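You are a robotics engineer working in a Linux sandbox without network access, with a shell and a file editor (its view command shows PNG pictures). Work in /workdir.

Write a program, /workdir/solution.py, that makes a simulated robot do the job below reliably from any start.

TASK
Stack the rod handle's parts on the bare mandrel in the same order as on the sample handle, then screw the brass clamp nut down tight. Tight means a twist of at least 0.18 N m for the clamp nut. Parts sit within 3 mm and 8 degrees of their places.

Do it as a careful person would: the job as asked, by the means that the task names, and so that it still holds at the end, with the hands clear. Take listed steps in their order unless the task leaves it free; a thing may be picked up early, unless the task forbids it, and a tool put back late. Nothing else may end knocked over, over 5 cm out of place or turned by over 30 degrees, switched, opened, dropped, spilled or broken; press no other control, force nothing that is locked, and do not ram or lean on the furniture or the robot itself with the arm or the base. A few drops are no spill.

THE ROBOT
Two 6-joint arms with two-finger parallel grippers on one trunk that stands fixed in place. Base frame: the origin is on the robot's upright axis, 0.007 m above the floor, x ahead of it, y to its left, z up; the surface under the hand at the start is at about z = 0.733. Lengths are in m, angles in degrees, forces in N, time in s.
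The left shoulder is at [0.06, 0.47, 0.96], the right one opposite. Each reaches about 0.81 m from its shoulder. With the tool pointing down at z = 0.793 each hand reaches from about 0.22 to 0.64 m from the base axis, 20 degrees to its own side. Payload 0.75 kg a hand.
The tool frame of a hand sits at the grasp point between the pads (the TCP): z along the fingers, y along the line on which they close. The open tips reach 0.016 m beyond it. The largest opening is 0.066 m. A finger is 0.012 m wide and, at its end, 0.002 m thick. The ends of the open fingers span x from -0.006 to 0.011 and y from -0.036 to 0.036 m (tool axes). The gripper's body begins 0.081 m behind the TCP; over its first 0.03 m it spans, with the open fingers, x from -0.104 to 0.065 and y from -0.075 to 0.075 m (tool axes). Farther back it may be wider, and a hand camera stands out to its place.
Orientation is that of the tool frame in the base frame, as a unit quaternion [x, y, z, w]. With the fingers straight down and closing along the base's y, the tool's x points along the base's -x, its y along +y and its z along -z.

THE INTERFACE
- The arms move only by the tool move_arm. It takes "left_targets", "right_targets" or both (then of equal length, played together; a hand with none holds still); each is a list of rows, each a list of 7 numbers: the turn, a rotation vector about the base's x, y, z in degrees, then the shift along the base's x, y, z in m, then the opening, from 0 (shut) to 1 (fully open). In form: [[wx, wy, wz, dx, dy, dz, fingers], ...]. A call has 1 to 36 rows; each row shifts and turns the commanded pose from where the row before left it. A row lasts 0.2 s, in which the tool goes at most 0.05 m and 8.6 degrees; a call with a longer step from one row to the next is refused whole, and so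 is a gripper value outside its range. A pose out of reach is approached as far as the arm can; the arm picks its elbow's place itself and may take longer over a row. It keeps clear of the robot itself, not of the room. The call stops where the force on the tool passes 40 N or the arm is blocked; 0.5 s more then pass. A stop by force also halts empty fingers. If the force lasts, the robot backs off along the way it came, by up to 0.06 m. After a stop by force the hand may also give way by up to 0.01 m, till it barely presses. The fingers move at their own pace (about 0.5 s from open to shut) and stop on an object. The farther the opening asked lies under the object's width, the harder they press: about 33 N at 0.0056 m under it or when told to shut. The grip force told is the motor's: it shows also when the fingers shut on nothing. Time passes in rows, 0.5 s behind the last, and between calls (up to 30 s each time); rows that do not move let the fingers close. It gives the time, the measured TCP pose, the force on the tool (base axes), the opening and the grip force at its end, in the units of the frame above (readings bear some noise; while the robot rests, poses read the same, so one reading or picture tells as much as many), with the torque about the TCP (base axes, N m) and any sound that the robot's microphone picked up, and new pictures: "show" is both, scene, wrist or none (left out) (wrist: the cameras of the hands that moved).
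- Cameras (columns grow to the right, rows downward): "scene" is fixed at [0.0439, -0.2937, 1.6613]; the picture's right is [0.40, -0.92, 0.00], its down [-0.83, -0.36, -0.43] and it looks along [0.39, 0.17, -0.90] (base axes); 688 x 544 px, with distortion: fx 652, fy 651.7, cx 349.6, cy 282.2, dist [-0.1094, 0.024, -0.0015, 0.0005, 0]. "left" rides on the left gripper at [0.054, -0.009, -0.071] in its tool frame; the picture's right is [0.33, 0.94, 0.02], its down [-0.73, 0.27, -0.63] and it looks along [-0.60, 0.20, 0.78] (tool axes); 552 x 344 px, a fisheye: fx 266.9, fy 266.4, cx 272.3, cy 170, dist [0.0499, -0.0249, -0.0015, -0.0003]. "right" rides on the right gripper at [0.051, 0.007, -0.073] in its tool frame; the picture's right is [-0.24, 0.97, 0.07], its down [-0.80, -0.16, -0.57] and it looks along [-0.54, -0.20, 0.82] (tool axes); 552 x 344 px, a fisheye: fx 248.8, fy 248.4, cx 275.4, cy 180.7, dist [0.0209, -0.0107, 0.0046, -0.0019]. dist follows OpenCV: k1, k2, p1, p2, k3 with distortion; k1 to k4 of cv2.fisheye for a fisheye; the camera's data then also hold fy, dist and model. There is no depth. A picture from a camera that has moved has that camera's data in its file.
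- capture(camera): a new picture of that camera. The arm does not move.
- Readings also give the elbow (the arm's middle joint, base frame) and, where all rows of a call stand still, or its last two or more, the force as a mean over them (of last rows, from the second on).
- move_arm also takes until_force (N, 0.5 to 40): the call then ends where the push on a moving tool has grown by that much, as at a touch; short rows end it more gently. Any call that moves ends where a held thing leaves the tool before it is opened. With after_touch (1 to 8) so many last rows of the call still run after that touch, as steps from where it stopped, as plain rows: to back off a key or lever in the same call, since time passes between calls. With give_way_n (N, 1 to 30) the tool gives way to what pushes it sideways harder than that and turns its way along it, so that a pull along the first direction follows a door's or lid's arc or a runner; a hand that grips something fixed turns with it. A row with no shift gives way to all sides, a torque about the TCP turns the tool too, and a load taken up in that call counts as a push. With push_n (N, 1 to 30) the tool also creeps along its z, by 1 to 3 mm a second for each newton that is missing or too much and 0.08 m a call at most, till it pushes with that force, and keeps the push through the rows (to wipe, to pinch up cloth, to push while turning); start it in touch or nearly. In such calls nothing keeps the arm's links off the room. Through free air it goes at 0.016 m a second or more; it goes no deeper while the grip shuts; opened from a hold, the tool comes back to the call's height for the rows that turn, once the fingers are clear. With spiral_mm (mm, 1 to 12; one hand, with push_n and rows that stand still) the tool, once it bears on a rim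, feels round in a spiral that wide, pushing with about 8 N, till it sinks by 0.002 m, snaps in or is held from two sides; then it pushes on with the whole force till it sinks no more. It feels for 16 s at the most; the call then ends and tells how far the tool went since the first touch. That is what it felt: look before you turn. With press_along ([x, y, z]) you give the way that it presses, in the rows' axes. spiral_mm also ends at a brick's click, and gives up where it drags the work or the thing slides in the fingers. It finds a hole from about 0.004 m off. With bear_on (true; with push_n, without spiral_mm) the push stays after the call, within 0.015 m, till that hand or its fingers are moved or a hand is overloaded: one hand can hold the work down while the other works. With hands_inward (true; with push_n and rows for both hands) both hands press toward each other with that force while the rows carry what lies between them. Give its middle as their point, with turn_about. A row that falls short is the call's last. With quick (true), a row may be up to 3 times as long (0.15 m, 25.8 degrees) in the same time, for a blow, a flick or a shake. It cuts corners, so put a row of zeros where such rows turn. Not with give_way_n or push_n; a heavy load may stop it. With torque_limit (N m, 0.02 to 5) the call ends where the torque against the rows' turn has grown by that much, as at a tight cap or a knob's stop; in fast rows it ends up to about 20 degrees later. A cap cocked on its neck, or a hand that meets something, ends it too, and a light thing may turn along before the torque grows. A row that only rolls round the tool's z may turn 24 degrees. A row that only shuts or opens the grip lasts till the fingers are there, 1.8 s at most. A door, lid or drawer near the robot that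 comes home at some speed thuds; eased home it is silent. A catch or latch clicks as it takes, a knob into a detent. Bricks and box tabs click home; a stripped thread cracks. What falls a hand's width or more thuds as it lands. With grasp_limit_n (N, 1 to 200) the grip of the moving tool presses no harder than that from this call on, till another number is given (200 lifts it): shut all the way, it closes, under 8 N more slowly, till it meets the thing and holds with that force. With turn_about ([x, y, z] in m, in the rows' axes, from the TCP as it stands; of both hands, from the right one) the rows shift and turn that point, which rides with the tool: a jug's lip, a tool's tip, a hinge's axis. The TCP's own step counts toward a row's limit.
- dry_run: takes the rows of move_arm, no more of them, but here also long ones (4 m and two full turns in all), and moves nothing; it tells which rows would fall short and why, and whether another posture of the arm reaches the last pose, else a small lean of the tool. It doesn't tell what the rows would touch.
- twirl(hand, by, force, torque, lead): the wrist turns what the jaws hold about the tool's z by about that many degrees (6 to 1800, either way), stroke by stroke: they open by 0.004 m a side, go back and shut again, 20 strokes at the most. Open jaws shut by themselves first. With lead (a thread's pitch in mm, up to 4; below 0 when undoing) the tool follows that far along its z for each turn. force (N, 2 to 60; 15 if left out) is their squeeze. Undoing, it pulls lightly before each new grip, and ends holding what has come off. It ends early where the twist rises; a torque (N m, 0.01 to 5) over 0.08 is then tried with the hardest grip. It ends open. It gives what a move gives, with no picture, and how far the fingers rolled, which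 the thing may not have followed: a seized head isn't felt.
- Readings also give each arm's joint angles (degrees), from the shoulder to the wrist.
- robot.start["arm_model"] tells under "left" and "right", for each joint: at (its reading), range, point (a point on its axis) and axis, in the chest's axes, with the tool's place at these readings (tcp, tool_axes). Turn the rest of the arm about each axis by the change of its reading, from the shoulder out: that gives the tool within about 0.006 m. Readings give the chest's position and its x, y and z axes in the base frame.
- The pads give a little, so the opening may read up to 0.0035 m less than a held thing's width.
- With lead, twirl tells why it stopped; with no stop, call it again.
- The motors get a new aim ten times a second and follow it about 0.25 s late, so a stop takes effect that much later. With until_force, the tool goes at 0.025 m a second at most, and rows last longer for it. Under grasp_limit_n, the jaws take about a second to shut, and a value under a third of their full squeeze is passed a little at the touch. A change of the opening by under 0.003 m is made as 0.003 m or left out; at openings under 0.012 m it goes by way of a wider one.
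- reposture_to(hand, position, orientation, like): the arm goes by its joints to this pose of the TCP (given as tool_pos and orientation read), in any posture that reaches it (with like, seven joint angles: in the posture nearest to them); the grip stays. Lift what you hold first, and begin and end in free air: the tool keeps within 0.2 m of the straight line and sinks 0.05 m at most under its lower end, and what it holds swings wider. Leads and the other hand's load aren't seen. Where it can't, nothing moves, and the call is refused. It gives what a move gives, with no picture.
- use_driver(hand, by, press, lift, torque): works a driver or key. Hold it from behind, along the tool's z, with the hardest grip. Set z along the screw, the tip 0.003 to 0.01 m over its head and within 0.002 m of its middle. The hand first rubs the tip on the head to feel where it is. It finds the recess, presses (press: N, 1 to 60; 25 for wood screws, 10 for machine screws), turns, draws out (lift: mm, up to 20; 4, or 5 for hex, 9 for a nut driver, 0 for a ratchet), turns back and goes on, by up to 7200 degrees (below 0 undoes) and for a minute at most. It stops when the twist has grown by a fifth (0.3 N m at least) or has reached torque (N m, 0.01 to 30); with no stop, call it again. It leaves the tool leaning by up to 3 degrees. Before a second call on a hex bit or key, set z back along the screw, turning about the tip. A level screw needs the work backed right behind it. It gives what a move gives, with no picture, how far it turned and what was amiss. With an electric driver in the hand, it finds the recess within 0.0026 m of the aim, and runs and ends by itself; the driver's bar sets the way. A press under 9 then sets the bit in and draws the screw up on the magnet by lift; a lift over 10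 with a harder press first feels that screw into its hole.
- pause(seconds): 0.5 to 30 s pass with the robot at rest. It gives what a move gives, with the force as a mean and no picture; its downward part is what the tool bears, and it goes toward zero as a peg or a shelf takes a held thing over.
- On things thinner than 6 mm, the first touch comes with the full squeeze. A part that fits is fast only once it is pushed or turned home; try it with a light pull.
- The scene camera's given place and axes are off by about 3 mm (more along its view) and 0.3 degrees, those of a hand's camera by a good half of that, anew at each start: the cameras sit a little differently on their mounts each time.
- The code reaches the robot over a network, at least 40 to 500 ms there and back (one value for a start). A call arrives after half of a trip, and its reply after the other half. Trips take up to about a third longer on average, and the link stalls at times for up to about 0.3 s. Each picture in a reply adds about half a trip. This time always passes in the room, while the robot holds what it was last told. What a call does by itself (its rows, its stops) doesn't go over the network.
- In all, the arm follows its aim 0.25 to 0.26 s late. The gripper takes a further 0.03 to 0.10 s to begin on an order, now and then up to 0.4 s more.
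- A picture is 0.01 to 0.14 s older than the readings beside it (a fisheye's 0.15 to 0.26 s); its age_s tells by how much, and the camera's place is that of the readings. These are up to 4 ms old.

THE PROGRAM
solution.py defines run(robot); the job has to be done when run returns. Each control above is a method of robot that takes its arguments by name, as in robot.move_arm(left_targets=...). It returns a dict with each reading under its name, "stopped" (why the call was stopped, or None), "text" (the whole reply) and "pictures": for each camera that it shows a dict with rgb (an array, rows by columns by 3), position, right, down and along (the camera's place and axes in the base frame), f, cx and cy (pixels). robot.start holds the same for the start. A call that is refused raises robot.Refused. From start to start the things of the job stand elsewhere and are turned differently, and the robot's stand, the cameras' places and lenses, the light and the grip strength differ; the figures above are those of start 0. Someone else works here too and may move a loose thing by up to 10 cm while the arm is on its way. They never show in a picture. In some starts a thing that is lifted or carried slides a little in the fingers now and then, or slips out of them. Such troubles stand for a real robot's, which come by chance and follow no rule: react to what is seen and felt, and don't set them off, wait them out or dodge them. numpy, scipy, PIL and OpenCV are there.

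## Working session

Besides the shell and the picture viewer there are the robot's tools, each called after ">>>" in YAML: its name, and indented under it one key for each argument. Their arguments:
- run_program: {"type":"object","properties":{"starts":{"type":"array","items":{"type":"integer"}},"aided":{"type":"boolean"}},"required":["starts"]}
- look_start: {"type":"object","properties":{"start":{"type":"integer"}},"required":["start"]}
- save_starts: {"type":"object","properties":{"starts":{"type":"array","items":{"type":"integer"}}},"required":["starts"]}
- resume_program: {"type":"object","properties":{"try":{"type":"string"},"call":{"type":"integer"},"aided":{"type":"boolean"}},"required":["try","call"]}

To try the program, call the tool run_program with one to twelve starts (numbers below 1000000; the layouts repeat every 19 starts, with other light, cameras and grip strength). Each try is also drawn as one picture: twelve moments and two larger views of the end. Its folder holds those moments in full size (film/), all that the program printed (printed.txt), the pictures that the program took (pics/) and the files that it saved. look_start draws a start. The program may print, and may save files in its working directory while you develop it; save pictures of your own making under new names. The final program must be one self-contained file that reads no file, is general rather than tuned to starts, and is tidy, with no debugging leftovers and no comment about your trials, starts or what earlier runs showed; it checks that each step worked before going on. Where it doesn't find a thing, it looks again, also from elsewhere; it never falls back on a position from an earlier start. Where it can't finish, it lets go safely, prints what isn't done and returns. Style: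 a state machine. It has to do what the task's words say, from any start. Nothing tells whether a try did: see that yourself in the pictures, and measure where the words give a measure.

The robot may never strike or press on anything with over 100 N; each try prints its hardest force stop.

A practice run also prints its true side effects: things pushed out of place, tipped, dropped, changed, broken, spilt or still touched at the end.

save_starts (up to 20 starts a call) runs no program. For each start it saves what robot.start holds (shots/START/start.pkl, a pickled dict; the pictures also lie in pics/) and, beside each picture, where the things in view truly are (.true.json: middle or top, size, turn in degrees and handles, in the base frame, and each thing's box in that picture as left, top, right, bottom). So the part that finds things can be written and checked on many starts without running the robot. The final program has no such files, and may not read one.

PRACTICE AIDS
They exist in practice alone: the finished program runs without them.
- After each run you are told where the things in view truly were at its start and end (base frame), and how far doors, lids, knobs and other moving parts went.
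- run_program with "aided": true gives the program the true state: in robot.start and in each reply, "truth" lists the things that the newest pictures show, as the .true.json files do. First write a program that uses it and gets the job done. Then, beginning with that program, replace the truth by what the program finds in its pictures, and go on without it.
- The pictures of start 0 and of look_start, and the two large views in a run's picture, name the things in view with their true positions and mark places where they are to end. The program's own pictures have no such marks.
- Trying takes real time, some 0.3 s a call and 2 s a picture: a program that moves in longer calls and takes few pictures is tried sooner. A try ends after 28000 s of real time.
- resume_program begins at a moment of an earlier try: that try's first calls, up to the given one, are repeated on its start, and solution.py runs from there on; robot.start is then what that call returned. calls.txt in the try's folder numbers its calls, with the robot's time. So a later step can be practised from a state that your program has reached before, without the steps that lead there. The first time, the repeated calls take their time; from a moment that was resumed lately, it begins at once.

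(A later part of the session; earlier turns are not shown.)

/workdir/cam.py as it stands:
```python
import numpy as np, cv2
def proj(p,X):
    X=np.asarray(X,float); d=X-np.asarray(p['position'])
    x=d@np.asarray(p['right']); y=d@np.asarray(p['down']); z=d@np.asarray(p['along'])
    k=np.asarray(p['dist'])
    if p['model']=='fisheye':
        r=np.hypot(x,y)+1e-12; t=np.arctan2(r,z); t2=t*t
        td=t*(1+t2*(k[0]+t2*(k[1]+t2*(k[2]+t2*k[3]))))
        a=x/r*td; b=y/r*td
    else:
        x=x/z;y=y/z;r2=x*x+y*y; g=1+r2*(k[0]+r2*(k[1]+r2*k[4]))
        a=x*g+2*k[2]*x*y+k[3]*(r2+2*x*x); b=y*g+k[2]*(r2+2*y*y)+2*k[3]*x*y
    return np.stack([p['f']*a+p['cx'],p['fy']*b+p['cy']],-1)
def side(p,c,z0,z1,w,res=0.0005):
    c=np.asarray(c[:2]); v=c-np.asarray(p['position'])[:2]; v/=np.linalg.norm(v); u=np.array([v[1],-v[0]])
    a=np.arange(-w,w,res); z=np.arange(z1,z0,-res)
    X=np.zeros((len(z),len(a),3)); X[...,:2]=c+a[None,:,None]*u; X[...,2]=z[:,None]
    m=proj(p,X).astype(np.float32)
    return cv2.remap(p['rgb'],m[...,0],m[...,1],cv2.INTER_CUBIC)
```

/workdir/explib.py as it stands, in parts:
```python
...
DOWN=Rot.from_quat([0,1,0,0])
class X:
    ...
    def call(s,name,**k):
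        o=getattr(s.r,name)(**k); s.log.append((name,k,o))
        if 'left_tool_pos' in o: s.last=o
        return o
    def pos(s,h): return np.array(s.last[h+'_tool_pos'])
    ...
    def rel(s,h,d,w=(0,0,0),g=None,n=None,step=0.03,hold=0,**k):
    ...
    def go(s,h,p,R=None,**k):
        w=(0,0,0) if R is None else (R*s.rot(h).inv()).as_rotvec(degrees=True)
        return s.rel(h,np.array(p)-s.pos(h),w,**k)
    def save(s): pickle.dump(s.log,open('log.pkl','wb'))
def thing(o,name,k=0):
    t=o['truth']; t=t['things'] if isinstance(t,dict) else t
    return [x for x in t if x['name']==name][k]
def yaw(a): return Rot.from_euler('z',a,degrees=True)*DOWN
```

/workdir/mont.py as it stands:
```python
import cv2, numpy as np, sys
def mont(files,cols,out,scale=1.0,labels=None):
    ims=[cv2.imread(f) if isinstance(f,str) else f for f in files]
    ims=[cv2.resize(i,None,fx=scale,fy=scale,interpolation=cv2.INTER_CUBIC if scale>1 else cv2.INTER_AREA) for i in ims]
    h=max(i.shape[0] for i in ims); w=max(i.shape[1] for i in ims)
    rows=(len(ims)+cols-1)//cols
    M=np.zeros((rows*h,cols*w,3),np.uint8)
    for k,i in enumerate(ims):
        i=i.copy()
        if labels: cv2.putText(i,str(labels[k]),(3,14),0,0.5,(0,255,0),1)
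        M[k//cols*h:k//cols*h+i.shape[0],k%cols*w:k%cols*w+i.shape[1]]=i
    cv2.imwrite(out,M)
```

```bash
cd /workdir; cut -c1-230 runs/006_start15/printed.txt | grep -v "^\[\]" | awk '/====/{n=0} {n++; if(n==1||n>=6) print}' | head -60
```

```text
==== off (1.5, 0) 3 8
4 right asked [ 0.5  0.  -3. ] went [ 0.7  0.6 -0.5] at [ 0.2916 -0.0267  0.9943] tilt [-0.9 -0.5 44.9] F [3.7, 9.9, 1.9] M [-0.1, 0.1, -0.02] w 0.0249 32.7 t 26.7 None
part [0.296, -0.024, 0.981] tilt 4 [0.973, 0.988] stand [0.295, -0.025, 0.852] 104.0 0 [0.737, 0.967]
5 right asked [0. 0. 0.] went [ -1.7  -2.1 -26.1] at [ 0.2899 -0.0288  0.9682] tilt [ 1.3 -2.7 45.6] F [1.3, 4.5, 7.3] M [-0.14, 0.06, 0.03] w 0.0269 32.6 t 41.1 stopped in row 2 (right hand): it sank and bears again, or is held f
['the right tool went since the first touch: [-0.0014, -0.0019, -0.0194]', 'stopped in row 2 (right hand): it sank and bears again, or is held from two sides; the commanded pose is now the measured one']
part [0.295, -0.026, 0.955] tilt 2 [0.948, 0.962] stand [0.295, -0.025, 0.852] 104.0 0 [0.738, 0.967]
6 right asked [ 0.  0. 39.] went [-0.3 -0.7 31.7] at [ 0.2896 -0.0295  0.9999] tilt [ 0.9 -2.  45.4] F [-1.2, -4.2, -2.6] M [0.13, -0.01, 0.0] w 0.0269 32.8 t 42.9 None
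part [0.295, -0.026, 0.987] tilt 2 [0.979, 0.994] stand [0.295, -0.025, 0.852] 104.0 0 [0.738, 0.967]
==== off (0, 2) 3 8
9 right asked [-1.  0. -7.] went [-0.5  0.8 -6.4] at [ 0.29   -0.0251  0.9915] tilt [ 1.6 -2.9 45.6] F [2.3, 2.4, 2.3] M [-0.12, 0.08, -0.02] w 0.0269 33.2 t 46.7 None
part [0.295, -0.022, 0.978] tilt 2 [0.971, 0.985] stand [0.295, -0.025, 0.852] 104.0 0 [0.738, 0.967]
10 right asked [0. 0. 0.] went [-0.2 -0.3 -4.7] at [ 0.2898 -0.0254  0.9868] tilt [ 2.2 -3.8 45.8] F [-5.4, -7.9, 7.1] M [-0.11, 0.02, 0.01] w 0.0269 32.8 t 64.3 None
['the right tool went since the first touch: [0.0003, -0.0006, -0.0002]']
part [0.295, -0.022, 0.974] tilt 3 [0.966, 0.981] stand [0.295, -0.025, 0.852] 104.0 0 [0.737, 0.967]
11 right asked [ 0.  0. 21.] went [ 1.  -0.6 10.4] at [ 0.2908 -0.026   0.9972] tilt [ 1.6 -2.8 45.5] F [-3.0, -6.3, -2.4] M [0.14, -0.05, 0.0] w 0.0269 33.4 t 66.0 None
part [0.296, -0.023, 0.984] tilt 3 [0.977, 0.992] stand [0.295, -0.025, 0.852] 104.0 0 [0.738, 0.967]
==== off (-2, -2) 4 8
14 right asked [-1. -0.  0.] went [-0.9 -1.3 -2.4] at [ 0.2882 -0.031   0.9879] tilt [ 0.6 -1.6 45.4] F [4.9, 8.1, 1.2] M [-0.14, 0.1, 0.02] w 0.0269 33.3 t 69.7 None
part [0.293, -0.028, 0.975] tilt 3 [0.967, 0.982] stand [0.295, -0.025, 0.852] 104.0 0 [0.738, 0.967]
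15 right asked [0. 0. 0.] went [-1.3  3.4  0. ] at [ 0.2869 -0.0276  0.9879] tilt [ 2.4 -4.2 44.9] F [-3.9, -9.7, 9.0] M [0.1, -0.12, -0.01] w 0.0269 33.1 t 87.6 None
['the right tool went since the first touch: [-0.0013, 0.003, 0.0011]']
part [0.292, -0.025, 0.975] tilt 4 [0.968, 0.983] stand [0.295, -0.021, 0.854] 104.0 2 [0.737, 0.971]
16 right asked [ 0.  0. 23.] went [-2.9  0.3  7.9] at [ 0.284  -0.0273  0.9958] tilt [ 1.3 -2.9 45.1] F [-2.7, -7.7, -2.8] M [0.14, -0.06, 0.05] w 0.0269 32.8 t 89.2 None
part [0.289, -0.024, 0.983] tilt 3 [0.975, 0.991] stand [0.295, -0.025, 0.852] 104.0 0 [0.738, 0.967]
==== off (3, 0) 5 8
19 right asked [-1. -2. -7.] went [-0.9 -1.5 -9.8] at [ 0.2933 -0.0278  0.9881] tilt [ 1.5 -3.1 45.2] F [0.8, 2.2, 2.0] M [-0.14, 0.06, -0.03] w 0.0269 32.9 t 92.9 None
part [0.299, -0.025, 0.975] tilt 3 [0.967, 0.983] stand [0.295, -0.025, 0.852] 104.0 0 [0.738, 0.967]
20 right asked [0. 0. 0.] went [-3.2  3.8  0.1] at [ 0.2901 -0.024   0.9882] tilt [ 2.4 -4.8 44.6] F [-0.3, -9.1, 10.9] M [0.07, -0.05, 0.07] w 0.0269 32.9 t 110.4 None
['the right tool went since the first touch: [-0.0033, 0.0037, 0.0012]']
part [0.296, -0.021, 0.976] tilt 4 [0.968, 0.983] stand [0.293, -0.023, 0.854] 104.0 2 [0.737, 0.97]
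21 right asked [ 0.  0. 22.] went [-8.6  3.5  6.8] at [ 0.2815 -0.0205  0.995 ] tilt [ 1.5 -3.2 45.3] F [-3.3, -7.9, -2.8] M [0.13, -0.13, -0.04] w 0.0269 32.4 t 112.0 None
part [0.287, -0.017, 0.982] tilt 3 [0.974, 0.99] stand [0.295, -0.025, 0.852] 104.0 0 [0.738, 0.967]
==== off (0, -3) 5 4
24 right asked [0. 0. 2.] went [-0.8 -1.2 -0.3] at [ 0.2893 -0.0316  0.9883] tilt [ 0.4 -1.6 45.2] F [0.5, 3.1, -2.5] M [0.12, -0.1, 0.0] w 0.0269 32.5 t 115.8 None
part [0.294, -0.029, 0.975] tilt 3 [0.968, 0.983] stand [0.295, -0.025, 0.852] 104.0 0 [0.738, 0.967]
25 right asked [0. 0. 0.] went [-0.9 -6.3 -1.3] at [ 0.2884 -0.0379  0.987 ] tilt [ 1.5 -2.7 45.4] F [3.3, 4.5, -0.1] M [0.17, -0.01, -0.02] w 0.0269 33.0 t 133.8 None
['the right tool went since the first touch: [-0.0009, -0.0061, 0.0001]']
part [0.294, -0.035, 0.974] tilt 3 [0.967, 0.982] stand [0.295, -0.025, 0.852] 104.0 0 [0.738, 0.967]
26 right asked [ 0.  0. 20.] went [-1.3 -2.8 13.9] at [ 0.2871 -0.0407  1.0009] tilt [ 0.8 -1.9 45.3] F [-1.8, -3.3, -3.0] M [0.1, -0.06, -0.01] w 0.0269 33.4 t 135.5 None
part [0.292, -0.038, 0.988] tilt 3 [0.98, 0.996] stand [0.295, -0.025, 0.852] 104.0 0 [0.738, 0.967]
==== off (-4, 0) 6 8
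29 right asked [-1. -3. -8.] went [ -1.5  -2.5 -11.8] at [ 0.2854 -0.028   0.9863] tilt [ 1.6 -2.9 45.2] F [2.1, 5.0, 10.3] M [-0.1, 0.05, 0.0] w 0.0269 32.7 t 139.2 None
part [0.291, -0.025, 0.974] tilt 3 [0.966, 0.981] stand [0.295, -0.025, 0.852] 104.0 0 [0.738, 0.967]
30 right asked [0. 0. 0.] went [-2.5  0.8  1. ] at [ 0.2829 -0.0272  0.9873] tilt [ 2.2 -4.2 44.9] F [-2.8, -10.0, 10.7] M [-0.03, -0.09, 0.03] w 0.0269 32.7 t 156.3 None
['the right tool went since the first touch: [-0.0025, 0.001, 0.0009]']
part [0.288, -0.024, 0.975] tilt 5 [0.967, 0.982] stand [0.295, -0.022, 0.854] 104.0 2 [0.737, 0.97]
31 right asked [ 0.  0. 23.] went [-2.4  2.4  8.2] at [ 0.2805 -0.0248  0.9955] tilt [ 1.5 -3.1 45.1] F [-3.6, -8.5, -2.6] M [0.09, -0.11, -0.03] w 0.0269 32.4 t 157.9 None
part [0.286, -0.022, 0.983] tilt 4 [0.975, 0.99] stand [0.295, -0.025, 0.852] 104.0 0 [0.738, 0.967]
==== off (1, 1) 2 3
34 right asked [ 0. -2. -8.] went [  0.3  -2.1 -10.6] at [ 0.2911 -0.027   0.988 ] tilt [ 1.5 -3.2 45.2] F [0.5, 3.1, 1.7] M [-0.17, 0.05, -0.01] w 0.0269 33.1 t 161.7 None
part [0.296, -0.024, 0.975] tilt 4 [0.967, 0.983] stand [0.295, -0.025, 0.852] 104.0 0 [0.738, 0.967]
35 right asked [0. 0. 0.] went [ -1.3  -1.1 -33.6] at [ 0.2898 -0.0281  0.9544] tilt [ 2.1 -3.7 46.2] F [1.5, 1.6, 1.0] M [-0.14, 0.11, -0.02] w 0.0269 32.6 t 182.1 stopped in row 2 (right hand): it sank and bears again, or is hel
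['the right tool went since the first touch: [-0.0014, -0.0015, -0.0323]', 'stopped in row 2 (right hand): it sank and bears again, or is held from two sides; the commanded pose is now the measured one']
part [0.295, -0.025, 0.942] tilt 4 [0.934, 0.949] stand [0.295, -0.025, 0.852] 104.0 0 [0.738, 0.967]
36 right asked [ 0.  0. 53.] went [ 0.9  0.7 45.2] at [ 0.2907 -0.0274  0.9996] tilt [ 1.6 -2.9 46. ] F [-2.0, -3.0, -3.7] M [0.17, 0.0, 0.05] w 0.0269 32.6 t 184.3 None
part [0.296, -0.024, 0.987] tilt 3 [0.979, 0.994] stand [0.295, -0.025, 0.852] 104.0 0 [0.738, 0.967]
```

```bash
cd /workdir; cat >> cam.py <<'E'
def ray(p,uv):
    uv=np.asarray(uv,float); a=(uv[...,0]-p['cx'])/p['f']; b=(uv[...,1]-p['cy'])/p['fy']; k=np.asarray(p['dist'])
    if p['model']=='fisheye':
        td=np.hypot(a,b)+1e-12; t=td.copy()
        for _ in range(8):
            t2=t*t; t=td/(1+t2*(k[0]+t2*(k[1]+t2*(k[2]+t2*k[3]))))
        x=a/td*np.sin(t);y=b/td*np.sin(t);z=np.cos(t)
    else:
        x,y=a.copy(),b.copy()
        for _ in range(10):
            r2=x*x+y*y; g=1+r2*(k[0]+r2*(k[1]+r2*k[4]))
            x,y=(a-2*k[2]*x*y-k[3]*(r2+2*x*x))/g,(b-k[2]*(r2+2*y*y)-2*k[3]*x*y)/g
        z=np.ones_like(x)
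    d=x[...,None]*np.asarray(p['right'])+y[...,None]*np.asarray(p['down'])+z[...,None]*np.asarray(p['along'])
    return d/np.linalg.norm(d,axis=-1,keepdims=True)
def crop(p,u,v,r,z=6,gain=1):
    M=np.array([[1/z,0,u-r],[0,1/z,v-r]])
    im=cv2.warpAffine(p['rgb'],M,(2*r*z,2*r*z),flags=cv2.INTER_CUBIC|cv2.WARP_INVERSE_MAP)
    if gain!=1: im=(255*(im/255.)**(1/gain)).astype(np.uint8)
    return np.ascontiguousarray(im[...,::-1])
E
cat > t.py <<'E'
import pickle, numpy as np
from cam import *; from mont import mont
L=pickle.load(open('runs/005_start15/log.pkl','rb'))
P=lambda i:L[i][2]['pictures']['right']
mont([crop(P(11),287,75,40,7),crop(P(22),287,130,40,7),crop(P(21),290,138,40,7,2),crop(P(11),290,138,40,7,2),crop(P(6),290,132,40,7,2),crop(P(23),287,75,40,7)],3,'v/a.png')
E
python3 t.py
```

```text
(no output)
```

View /workdir/v/a.png

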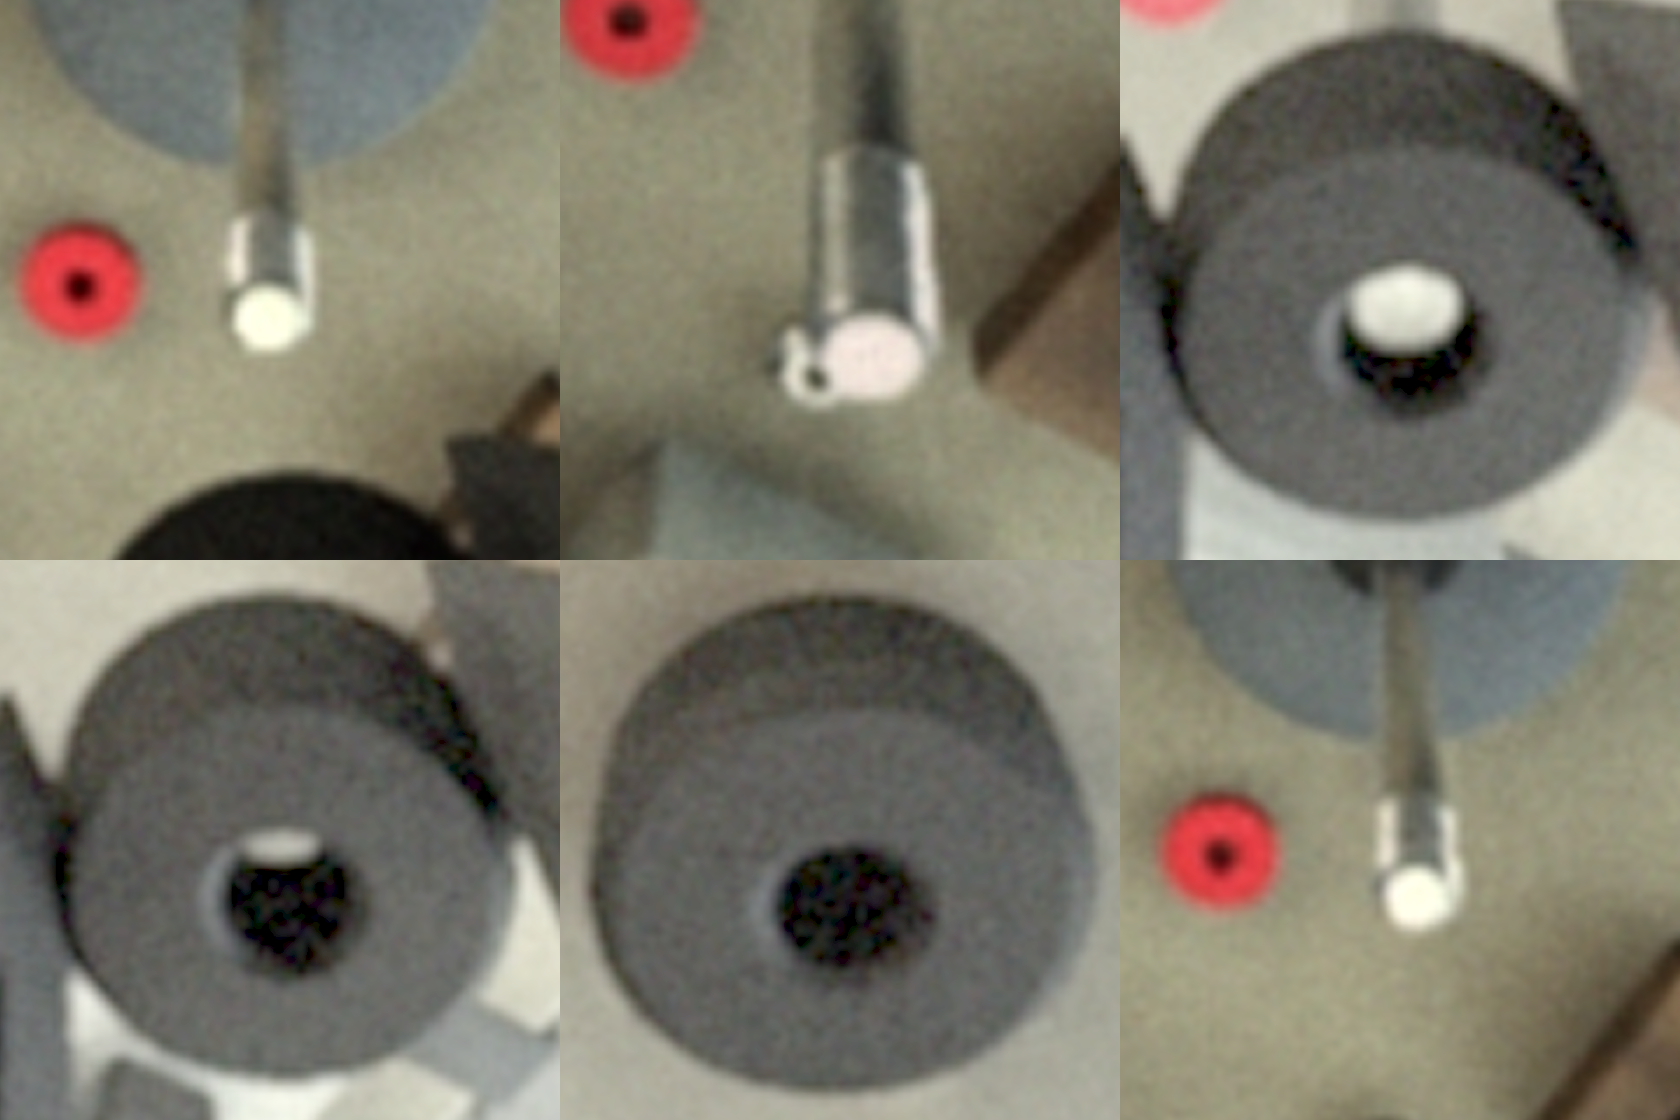

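```bash
cd /workdir; cat >> explib.py <<'E'
def st(o,n='butt ring'):
    t=thing(o,n); m=thing(o,'mandrel stand')
    return f"   part {t['centre']} yaw {t['yaw']} tilt {t['tilt']} {t['foot_top_z']} stand {m['centre']} {m['yaw']} {m['tilt']} {m['foot_top_z']}"
def extra(o): return [l for l in o['text'].split('\n') if not l.startswith(('left','right_','right joints','chest','time_s'))]
def tool(a,t): return Rot.from_euler('z',a,degrees=True)*Rot.from_euler('y',-t,degrees=True)*DOWN
E
cat explib.py > solution.py; cat >> solution.py <<'E'
def run(robot):
    x=X(robot); T=time.time(); N='clamp nut'
    try:
        m=thing(robot.start,'mandrel stand'); mc=np.array(m['centre']); top=m['foot_top_z'][1]; tab=m['foot_top_z'][0]
        a=np.degrees(np.arctan2(mc[1]-0.47,mc[0]-0.06)); u=np.array([np.cos(np.radians(a)),np.sin(np.radians(a)),0])
        x.rel('left',[-0.02,0.12,0.06])
        o=x.go('left',np.r_[mc[:2],top+0.045]-u*0.11,tool(a,50),hold=2,show='both')
        h='right'
        b=np.array(thing(o,N)['centre'])
        R=yaw(-40)
        x.go(h,[b[0]+0.02,b[1]-0.03,1.02],R)
        x.go(h,[b[0]+0.02,b[1]-0.03,0.85],R,hold=2,show='wrist')
        x.go(h,[b[0],b[1],0.85],R) if 0 else None
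        o=x.call('capture',camera='right')
        # the nut stands near the mandrel: lean away from it
        x.save()
    finally: x.save()
E
python3 - <<'E'
import json,numpy as np
for i in range(19):
    t=json.load(open(f'/workdir/shots/{i}/pics/000_scene.true.json'))['things']
    g=lambda n:[np.array(x['centre'][:2]) for x in t if x['name']==n]
    m=g('mandrel stand')[0]; n=g('clamp nut')[0]
    print(i,'nut',n,'d mandrel',np.linalg.norm(n-m).round(3),'bottle',[np.linalg.norm(n-b).round(3) for b in g('lid')],'R',np.linalg.norm(m-[.06,-.47]).round(3),np.linalg.norm(n-[.06,-.47]).round(3),'L',np.linalg.norm(m-[.06,.47]).round(3),np.linalg.norm(n-[.06,.47]).round(3))
E
```

```text
0 nut [ 0.312 -0.053] d mandrel 0.104 bottle [np.float64(0.233)] R 0.567 0.487 L 0.608 0.581
1 nut [ 0.346 -0.112] d mandrel 0.169 bottle [np.float64(0.275)] R 0.617 0.458 L 0.664 0.648
2 nut [ 0.405 -0.089] d mandrel 0.159 bottle [np.float64(0.168)] R 0.544 0.514 L 0.504 0.657
3 nut [ 0.291 -0.097] d mandrel 0.191 bottle [np.float64(0.306)] R 0.621 0.439 L 0.463 0.612
4 nut [0.372 0.021] d mandrel 0.123 bottle [np.float64(0.209)] R 0.657 0.582 L 0.426 0.547
5 nut [ 0.452 -0.06 ] d mandrel 0.145 bottle [] R 0.675 0.567 L 0.544 0.659
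6 nut [ 0.352 -0.062] d mandrel 0.332 bottle [np.float64(0.279)] R 0.831 0.502 L 0.495 0.607
7 nut [ 0.316 -0.107] d mandrel 0.147 bottle [np.float64(0.256)] R 0.588 0.444 L 0.606 0.631
8 nut [0.285 0.02 ] d mandrel 0.123 bottle [np.float64(0.23)] R 0.641 0.539 L 0.517 0.503
9 nut [ 0.434 -0.078] d mandrel 0.261 bottle [np.float64(0.23)] R 0.691 0.542 L 0.411 0.663
10 nut [ 0.214 -0.037] d mandrel 0.144 bottle [np.float64(0.317)] R 0.365 0.46 L 0.673 0.53
11 nut [ 0.481 -0.063] d mandrel 0.133 bottle [np.float64(0.113)] R 0.66 0.586 L 0.559 0.679
12 nut [ 0.381 -0.089] d mandrel 0.142 bottle [np.float64(0.267)] R 0.608 0.498 L 0.52 0.645
13 nut [ 0.332 -0.136] d mandrel 0.243 bottle [np.float64(0.321)] R 0.645 0.431 L 0.465 0.664
14 nut [ 0.423 -0.01 ] d mandrel 0.119 bottle [np.float64(0.085)] R 0.647 0.586 L 0.486 0.602
15 nut [ 0.355 -0.089] d mandrel 0.088 bottle [np.float64(0.156)] R 0.503 0.482 L 0.548 0.632
16 nut [ 0.313 -0.136] d mandrel 0.219 bottle [np.float64(0.189)] R 0.634 0.419 L 0.531 0.657
17 nut [ 0.31  -0.081] d mandrel 0.141 bottle [np.float64(0.287)] R 0.564 0.462 L 0.66 0.605
18 nut [0.286 0.128] d mandrel 0.108 bottle [np.float64(0.23)] R 0.632 0.639 L 0.508 0.41
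```

```bash
cd /workdir; cat explib.py > solution.py; cat >> solution.py <<'E'
def run(robot):
    x=X(robot); T=time.time(); N='clamp nut'
    try:
        m=thing(robot.start,'mandrel stand'); mc=np.array(m['centre']); top=m['foot_top_z'][1]; tab=m['foot_top_z'][0]
        az=lambda p,y:np.degrees(np.arctan2(p[1]-y,p[0]-0.06))
        o=x.rel('right',[0.0,-0.15,0.03],show='scene')
        h='left'
        b=np.array(thing(o,N)['centre'])
        R=tool(az(b,.47),0)
        x.go(h,[b[0],b[1],1.03],R)
        x.go(h,[b[0],b[1],0.85],R,hold=2,show='wrist')
        o=x.go(h,[b[0],b[1],0.80],R,hold=2,show='wrist')
        o=x.call('capture',camera=h)
        b=np.array(thing(o,N)['centre'])
        x.go(h,[b[0],b[1],0.78],R,hold=2,g=0.75,show='wrist')
        o=x.rel(h,[0,0,-0.04],n=10,until_force=6,show='wrist')
        x.rel(h,[0,0,0.003])
        o=x.rel(h,[0,0,0],g=0,hold=2,show='wrist'); print(st(o,N))
        x.go(h,[b[0],b[1],top+0.07],R)
        R=tool(az(mc,.47),0)
        o=x.go(h,[mc[0],mc[1],top+0.06],R,hold=2,show='both')
        a=az(mc,-.47); u=np.array([np.cos(np.radians(a)),np.sin(np.radians(a)),0])
        x.go('right',np.r_[mc[:2],top+0.06]-u*0.2,tool(a,55))
        o=x.go('right',np.r_[mc[:2],top+0.02]-u*0.10,tool(a,55),hold=2,show='both')
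        print('real',time.time()-T)
        for dz in (0.03,0.015,0.008,0.004,0.003):
            t=thing(o,N); print(st(o,N))
            c=np.array(t['centre'])
            o=x.rel(h,[mc[0]-c[0],mc[1]-c[1],min(0,top+dz-t['foot_top_z'][0])],hold=1,show='wrist')
            x.call('capture',camera='right')
        print(st(o,N))
        o=x.rel(h,[0,0,-0.012],n=6,hold=1,show='wrist'); print(st(o,N),extra(o)); x.call('capture',camera='right')
        print('real',time.time()-T)
    finally: x.save()
E
```

```text
(no output)
```

>>> run_program:
  starts: [8]
  aided: true

```text
start 8: the program ran to its end; ended at 42 s after 25 calls; force stops 0; side effects: rh nut is still touched; picture: runs/007_start8/film.png
truly, at the start (base frame, m): mandrel stand middle [0.395, 0.076, 0.85], turned 86.0 degrees; butt ring middle [0.476, -0.077, 0.744], turned 31.0 degrees; trim ring middle [0.314, 0.173, 0.741], turned -132.0 degrees; long cork grip middle [0.324, -0.087, 0.76], turned 26.0 degrees; burl ring middle [0.394, -0.083, 0.743], turned 105.0 degrees; trim ring middle [0.455, -0.21, 0.741], turned 130.0 degrees; rod reel seat middle [0.455, 0.022, 0.766], turned 110.0 degrees; trim ring middle [0.412, -0.107, 0.741], turned 105.0 degrees; short cork grip middle [0.289, 0.217, 0.75], turned -99.0 degrees; burl ring middle [0.295, -0.055, 0.743], turned -173.0 degrees; winding check middle [0.279, 0.123, 0.742], turned -84.0 degrees; clamp nut middle [0.285, 0.02, 0.745], turned 179.0 degrees; lid middle [0.51, 0.066, 0.948], turned -77.0 degrees; sample rod handle middle [0.449, 0.203, 0.852], turned -104.0 degrees; water bottle middle [0.51, 0.066, 0.844], turned -77.0 degrees; spooler plug middle [0.582, 0.156, 0.8], turned -89.0 degrees
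truly, at the end (base frame, m): mandrel stand middle [0.395, 0.076, 0.85], turned 86.0 degrees; butt ring middle [0.476, -0.077, 0.744], turned 31.0 degrees; trim ring middle [0.314, 0.173, 0.741], turned -132.0 degrees; long cork grip middle [0.324, -0.087, 0.76], turned 26.0 degrees; burl ring middle [0.394, -0.083, 0.743], turned 105.0 degrees; trim ring middle [0.455, -0.21, 0.741], turned 130.0 degrees; rod reel seat middle [0.455, 0.022, 0.766], turned 110.0 degrees; trim ring middle [0.412, -0.107, 0.741], turned 105.0 degrees; short cork grip middle [0.289, 0.217, 0.75], turned -99.0 degrees; burl ring middle [0.295, -0.055, 0.743], turned -173.0 degrees; winding check middle [0.279, 0.123, 0.742], turned -84.0 degrees; clamp nut middle [0.395, 0.076, 0.966], turned -168.0 degrees; lid middle [0.51, 0.066, 0.948], turned -77.0 degrees; water bottle middle [0.51, 0.066, 0.844], turned -77.0 degrees; sample rod handle middle [0.449, 0.203, 0.852], turned -104.0 degrees; spooler plug middle [0.582, 0.156, 0.8], turned -89.0 degrees
378] tilt [ -0.2  -0.6 -63.5] F [-4.0, 8.3, -3.4] M [-0.1, -0.04, 0.03] w 0.0238 27.1 t 20.4 None
11 left asked [106.4  61.4 -14.8] went [105.1  61.2 -11.8] at [0.3937 0.0758 1.026 ] tilt [  0.1   0.  -49.9] F [-7.6, 8.5, -5.1] M [-0.09, -0.13, 0.0] w 0.0238 27.4 t 22.7 None
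12 right asked [ 13.5071 146.2291 -67.8   ] went [ 11.3 146.  -64.1] at [ 0.2882 -0.0947  1.0267] tilt [ 28.4 -49.8  54.1] F [-0.5, 0.8, 3.3] M [-0.15, 0.06, 0.04] w 0.0659 0.0 t 26.3 None
13 right asked [ 54.5035  85.4646 -43.7   ] went [ 52.3  82.2 -52.2] at [ 0.3405 -0.0125  0.9745] tilt [ 27.8 -49.   54. ] F [-4.2, -3.4, 1.3] M [-0.15, 0.08, 0.02] w 0.0659 0.0 t 28.4 None
real 33.44717884063721
   part [0.401, 0.073, 1.016] yaw -168.0 tilt 2 [1.009, 1.023] stand [0.395, 0.076, 0.85] 86.0 0 [0.738, 0.963]
14 left asked [ -6.   3. -16.] went [ -2.4   2.9 -35.5] at [0.3914 0.0788 0.9905] tilt [  1.1   2.1 -49.9] F [8.4, -9.3, 2.0] M [0.12, 0.07, -0.01] w 0.0238 26.7 t 30.0 None
   part [0.398, 0.076, 0.98] yaw -168.0 tilt 4 [0.972, 0.988] stand [0.395, 0.076, 0.85] 86.0 0 [0.738, 0.963]
16 left asked [-3.  0.  0.] went [-2.6 -0.1  0.8] at [0.3888 0.0787 0.9913] tilt [  1.1   2.  -49.8] F [8.0, -9.5, 1.8] M [0.15, 0.07, 0.03] w 0.0238 27.4 t 32.0 None
   part [0.395, 0.076, 0.981] yaw -168.0 tilt 3 [0.973, 0.989] stand [0.395, 0.076, 0.85] 86.0 0 [0.738, 0.963]
18 left asked [ 0.  0. -2.] went [-0.4  0.6 -2.5] at [0.3884 0.0793 0.9888] tilt [  1.1   2.  -49.8] F [7.2, -9.9, 2.4] M [0.15, 0.09, -0.01] w 0.0238 26.8 t 33.9 None
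   part [0.395, 0.077, 0.978] yaw -168.0 tilt 3 [0.97, 0.986] stand [0.395, 0.076, 0.85] 86.0 0 [0.738, 0.963]
20 left asked [ 0. -1. -3.] went [-0.3 -1.2 -0.2] at [0.3881 0.0781 0.9886] tilt [  0.9   1.8 -49.8] F [7.0, -7.0, 1.6] M [0.12, 0.06, -0.01] w 0.0238 26.8 t 35.9 None
   part [0.395, 0.076, 0.978] yaw -168.0 tilt 3 [0.97, 0.986] stand [0.395, 0.076, 0.85] 86.0 0 [0.738, 0.963]
22 left asked [ 0.  0. -4.] went [ 0.  -0.1 -5.4] at [0.3881 0.078  0.9832] tilt [  0.9   1.9 -49.8] F [7.3, -8.5, 2.1] M [0.16, 0.1, -0.01] w 0.0238 27.0 t 37.9 None
   part [0.395, 0.076, 0.973] yaw -168.0 tilt 3 [0.965, 0.981] stand [0.395, 0.076, 0.85] 86.0 0 [0.738, 0.963]
24 left asked [  0.   0. -12.] went [ 0.   0.2 -6.5] at [0.3881 0.0782 0.9767] tilt [  0.7   1.3 -49.8] F [6.9, -6.6, 2.3] M [0.08, 0.05, 0.01] w 0.0238 26.9 t 40.9 None
   part [0.395, 0.076, 0.966] yaw -168.0 tilt 3 [0.958, 0.974] stand [0.395, 0.076, 0.85] 86.0 0 [0.738, 0.963] []
real 56.904874086380005
```

```bash
cd /workdir; d=$(ls -d runs/* | tail -1); cut -c1-210 $d/printed.txt | head -12;  python3 -c "
from mont import *; import glob
f=sorted(glob.glob('$d/pics/*right.png')); g=sorted(glob.glob('$d/pics/*left.png')); s=sorted(glob.glob('$d/pics/*scene.png'))
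mont([f[1],f[-3],f[-1],g[4],g[-6],g[-1],s[-1]],3,'v/a.png',1.1)"
```

```text
1 right asked [   0. -150.   30.] went [   2.5 -146.1   28.5] at [ 0.2772 -0.2396  1.0909] tilt [-0.5  0.6  0. ] F [3.7, 4.6, 2.5] M [0.13, -0.14, -0.04] w 0.0659 0.1 t 1.9 None
2 left asked [ -45.3 -109.5  -16.8] went [ -44.5 -107.3  -14.4] at [0.2858 0.0222 1.0324] tilt [ -1.1   0.5 -62.9] F [-5.0, 8.7, -4.1] M [-0.13, -0.08, 0.04] w 0.0659 0.1 t 5.1 None
3 left asked [  -0.8   -2.2 -182.4] went [  -0.9   -2.  -177.9] at [0.2849 0.0202 0.8545] tilt [ -0.2   0.1 -63.5] F [0.5, -0.6, 1.9] M [0.11, 0.12, 0.01] w 0.0659 0.0 t 7.7 None
4 left asked [  0.1  -0.2 -54.5] went [  0.2  -0.7 -54.3] at [0.2851 0.0195 0.8002] tilt [  0.    0.  -63.8] F [0.6, -1.5, 2.4] M [0.12, 0.08, 0.04] w 0.0659 0.0 t 9.6 None
6 left asked [ -0.1   0.5 -20.2] went [ -0.9   1.2 -20.7] at [0.2842 0.0207 0.7795] tilt [ -0.1  -0.1 -63.8] F [1.8, -1.4, 1.6] M [0.14, 0.08, -0.01] w 0.0499 0.0 t 11.7 None
7 left asked [  0.   0. -40.] went [ -0.4   0.6 -24.2] at [0.2838 0.0213 0.7553] tilt [ -0.1  -0.1 -63.8] F [-0.4, -0.5, 7.8] M [-0.08, 0.08, -0.03] w 0.0499 0.2 t 14.4 stopped in row 8 (left hand): the force o
8 left asked [0. 0. 3.] went [0. 0. 0.] at [0.2838 0.0213 0.7553] tilt [ -0.1  -0.1 -63.8] F [1.3, -2.0, 3.5] M [-0.19, -0.01, -0.06] w 0.0499 0.1 t 15.7 None
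9 left asked [0. 0. 0.] went [-0.4  0.7 -0.3] at [0.2834 0.022  0.755 ] tilt [  0.    0.1 -63.8] F [0.5, 2.9, 0.3] M [-0.18, -0.07, 0.03] w 0.0238 26.4 t 17.4 None
   part [0.29, 0.021, 0.745] yaw 178.0 tilt 2 [0.737, 0.752] stand [0.395, 0.076, 0.85] 86.0 0 [0.738, 0.963]
10 left asked [  1.6  -2.  278. ] went [  5.2  -7.4 282.8] at [0.2886 0.0146 1.0378] tilt [ -0.2  -0.6 -63.5] F [-4.0, 8.3, -3.4] M [-0.1, -0.04, 0.03] w 0.0238 27.1 t 20.4 None
11 left asked [106.4  61.4 -14.8] went [105.1  61.2 -11.8] at [0.3937 0.0758 1.026 ] tilt [  0.1   0.  -49.9] F [-7.6, 8.5, -5.1] M [-0.09, -0.13, 0.0] w 0.0238 27.4 t 22.7 None
12 right asked [ 13.5071 146.2291 -67.8   ] went [ 11.3 146.  -64.1] at [ 0.2882 -0.0947  1.0267] tilt [ 28.4 -49.8  54.1] F [-0.5, 0.8, 3.3] M [-0.15, 0.06, 0.04] w 0.0659 0.0 t 26.3 None
```

View /workdir/v/a.png

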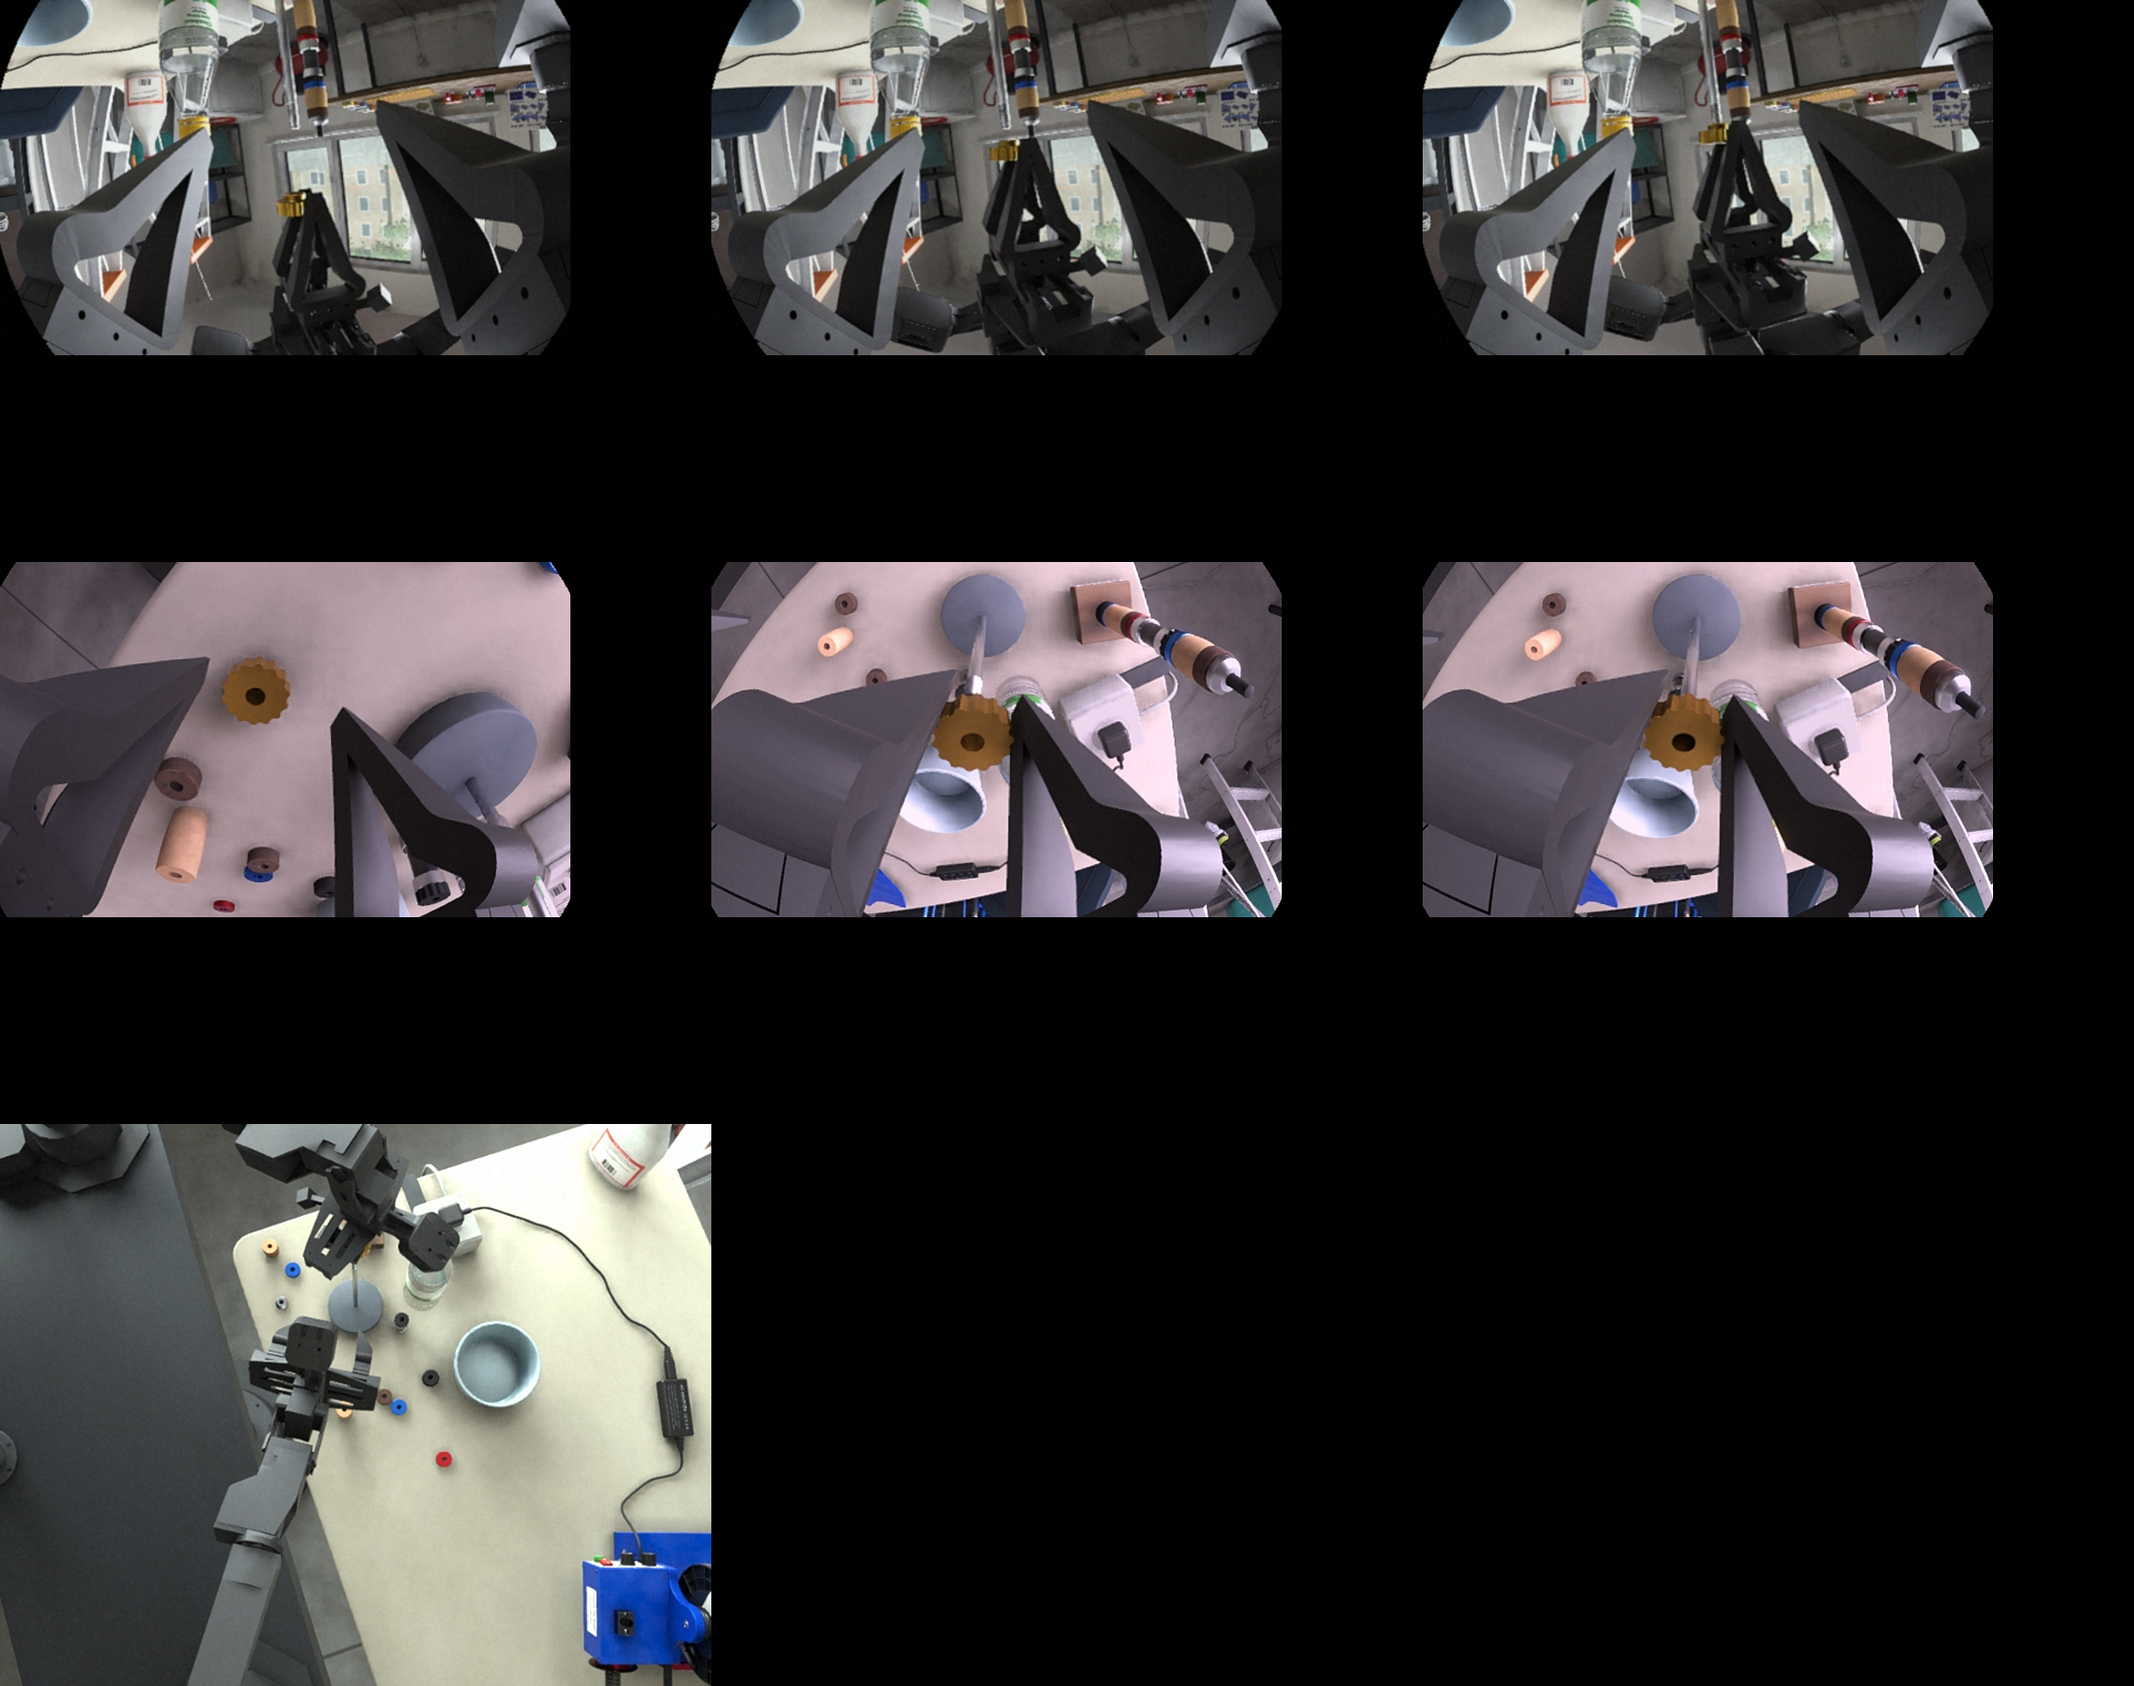

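```bash
cd /workdir; cat explib.py > solution.py; cat >> solution.py <<'E'
def run(robot):
    x=X(robot); T=time.time(); N='clamp nut'; h='left'; x.grip[h]=0
    try:
        o=x.rel(h,[0,0,-0.006],n=3,show='wrist'); print(st(o,N),extra(o))
        print(o["left joints allow a turn about the tool's z of"])
        for k in range(2):
            o=x.rel(h,[0,0,0],w=[0,0,-60],n=6,show='wrist'); print(st(o,N),extra(o))
        for k in range(4):
            o=x.call('twirl',hand=h,by=720,force=15,torque=0.25,lead=1.25); print(extra(o),o['time_s'],x.pos(h),o['left_orientation'],o['left_joint angles'],o['left_grip_width'],time.time()-T)
            o=x.call('capture',camera='right'); print(st(o,N))
        o=x.call('capture',camera='left')
    finally: x.save()
E
```

```text
(no output)
```

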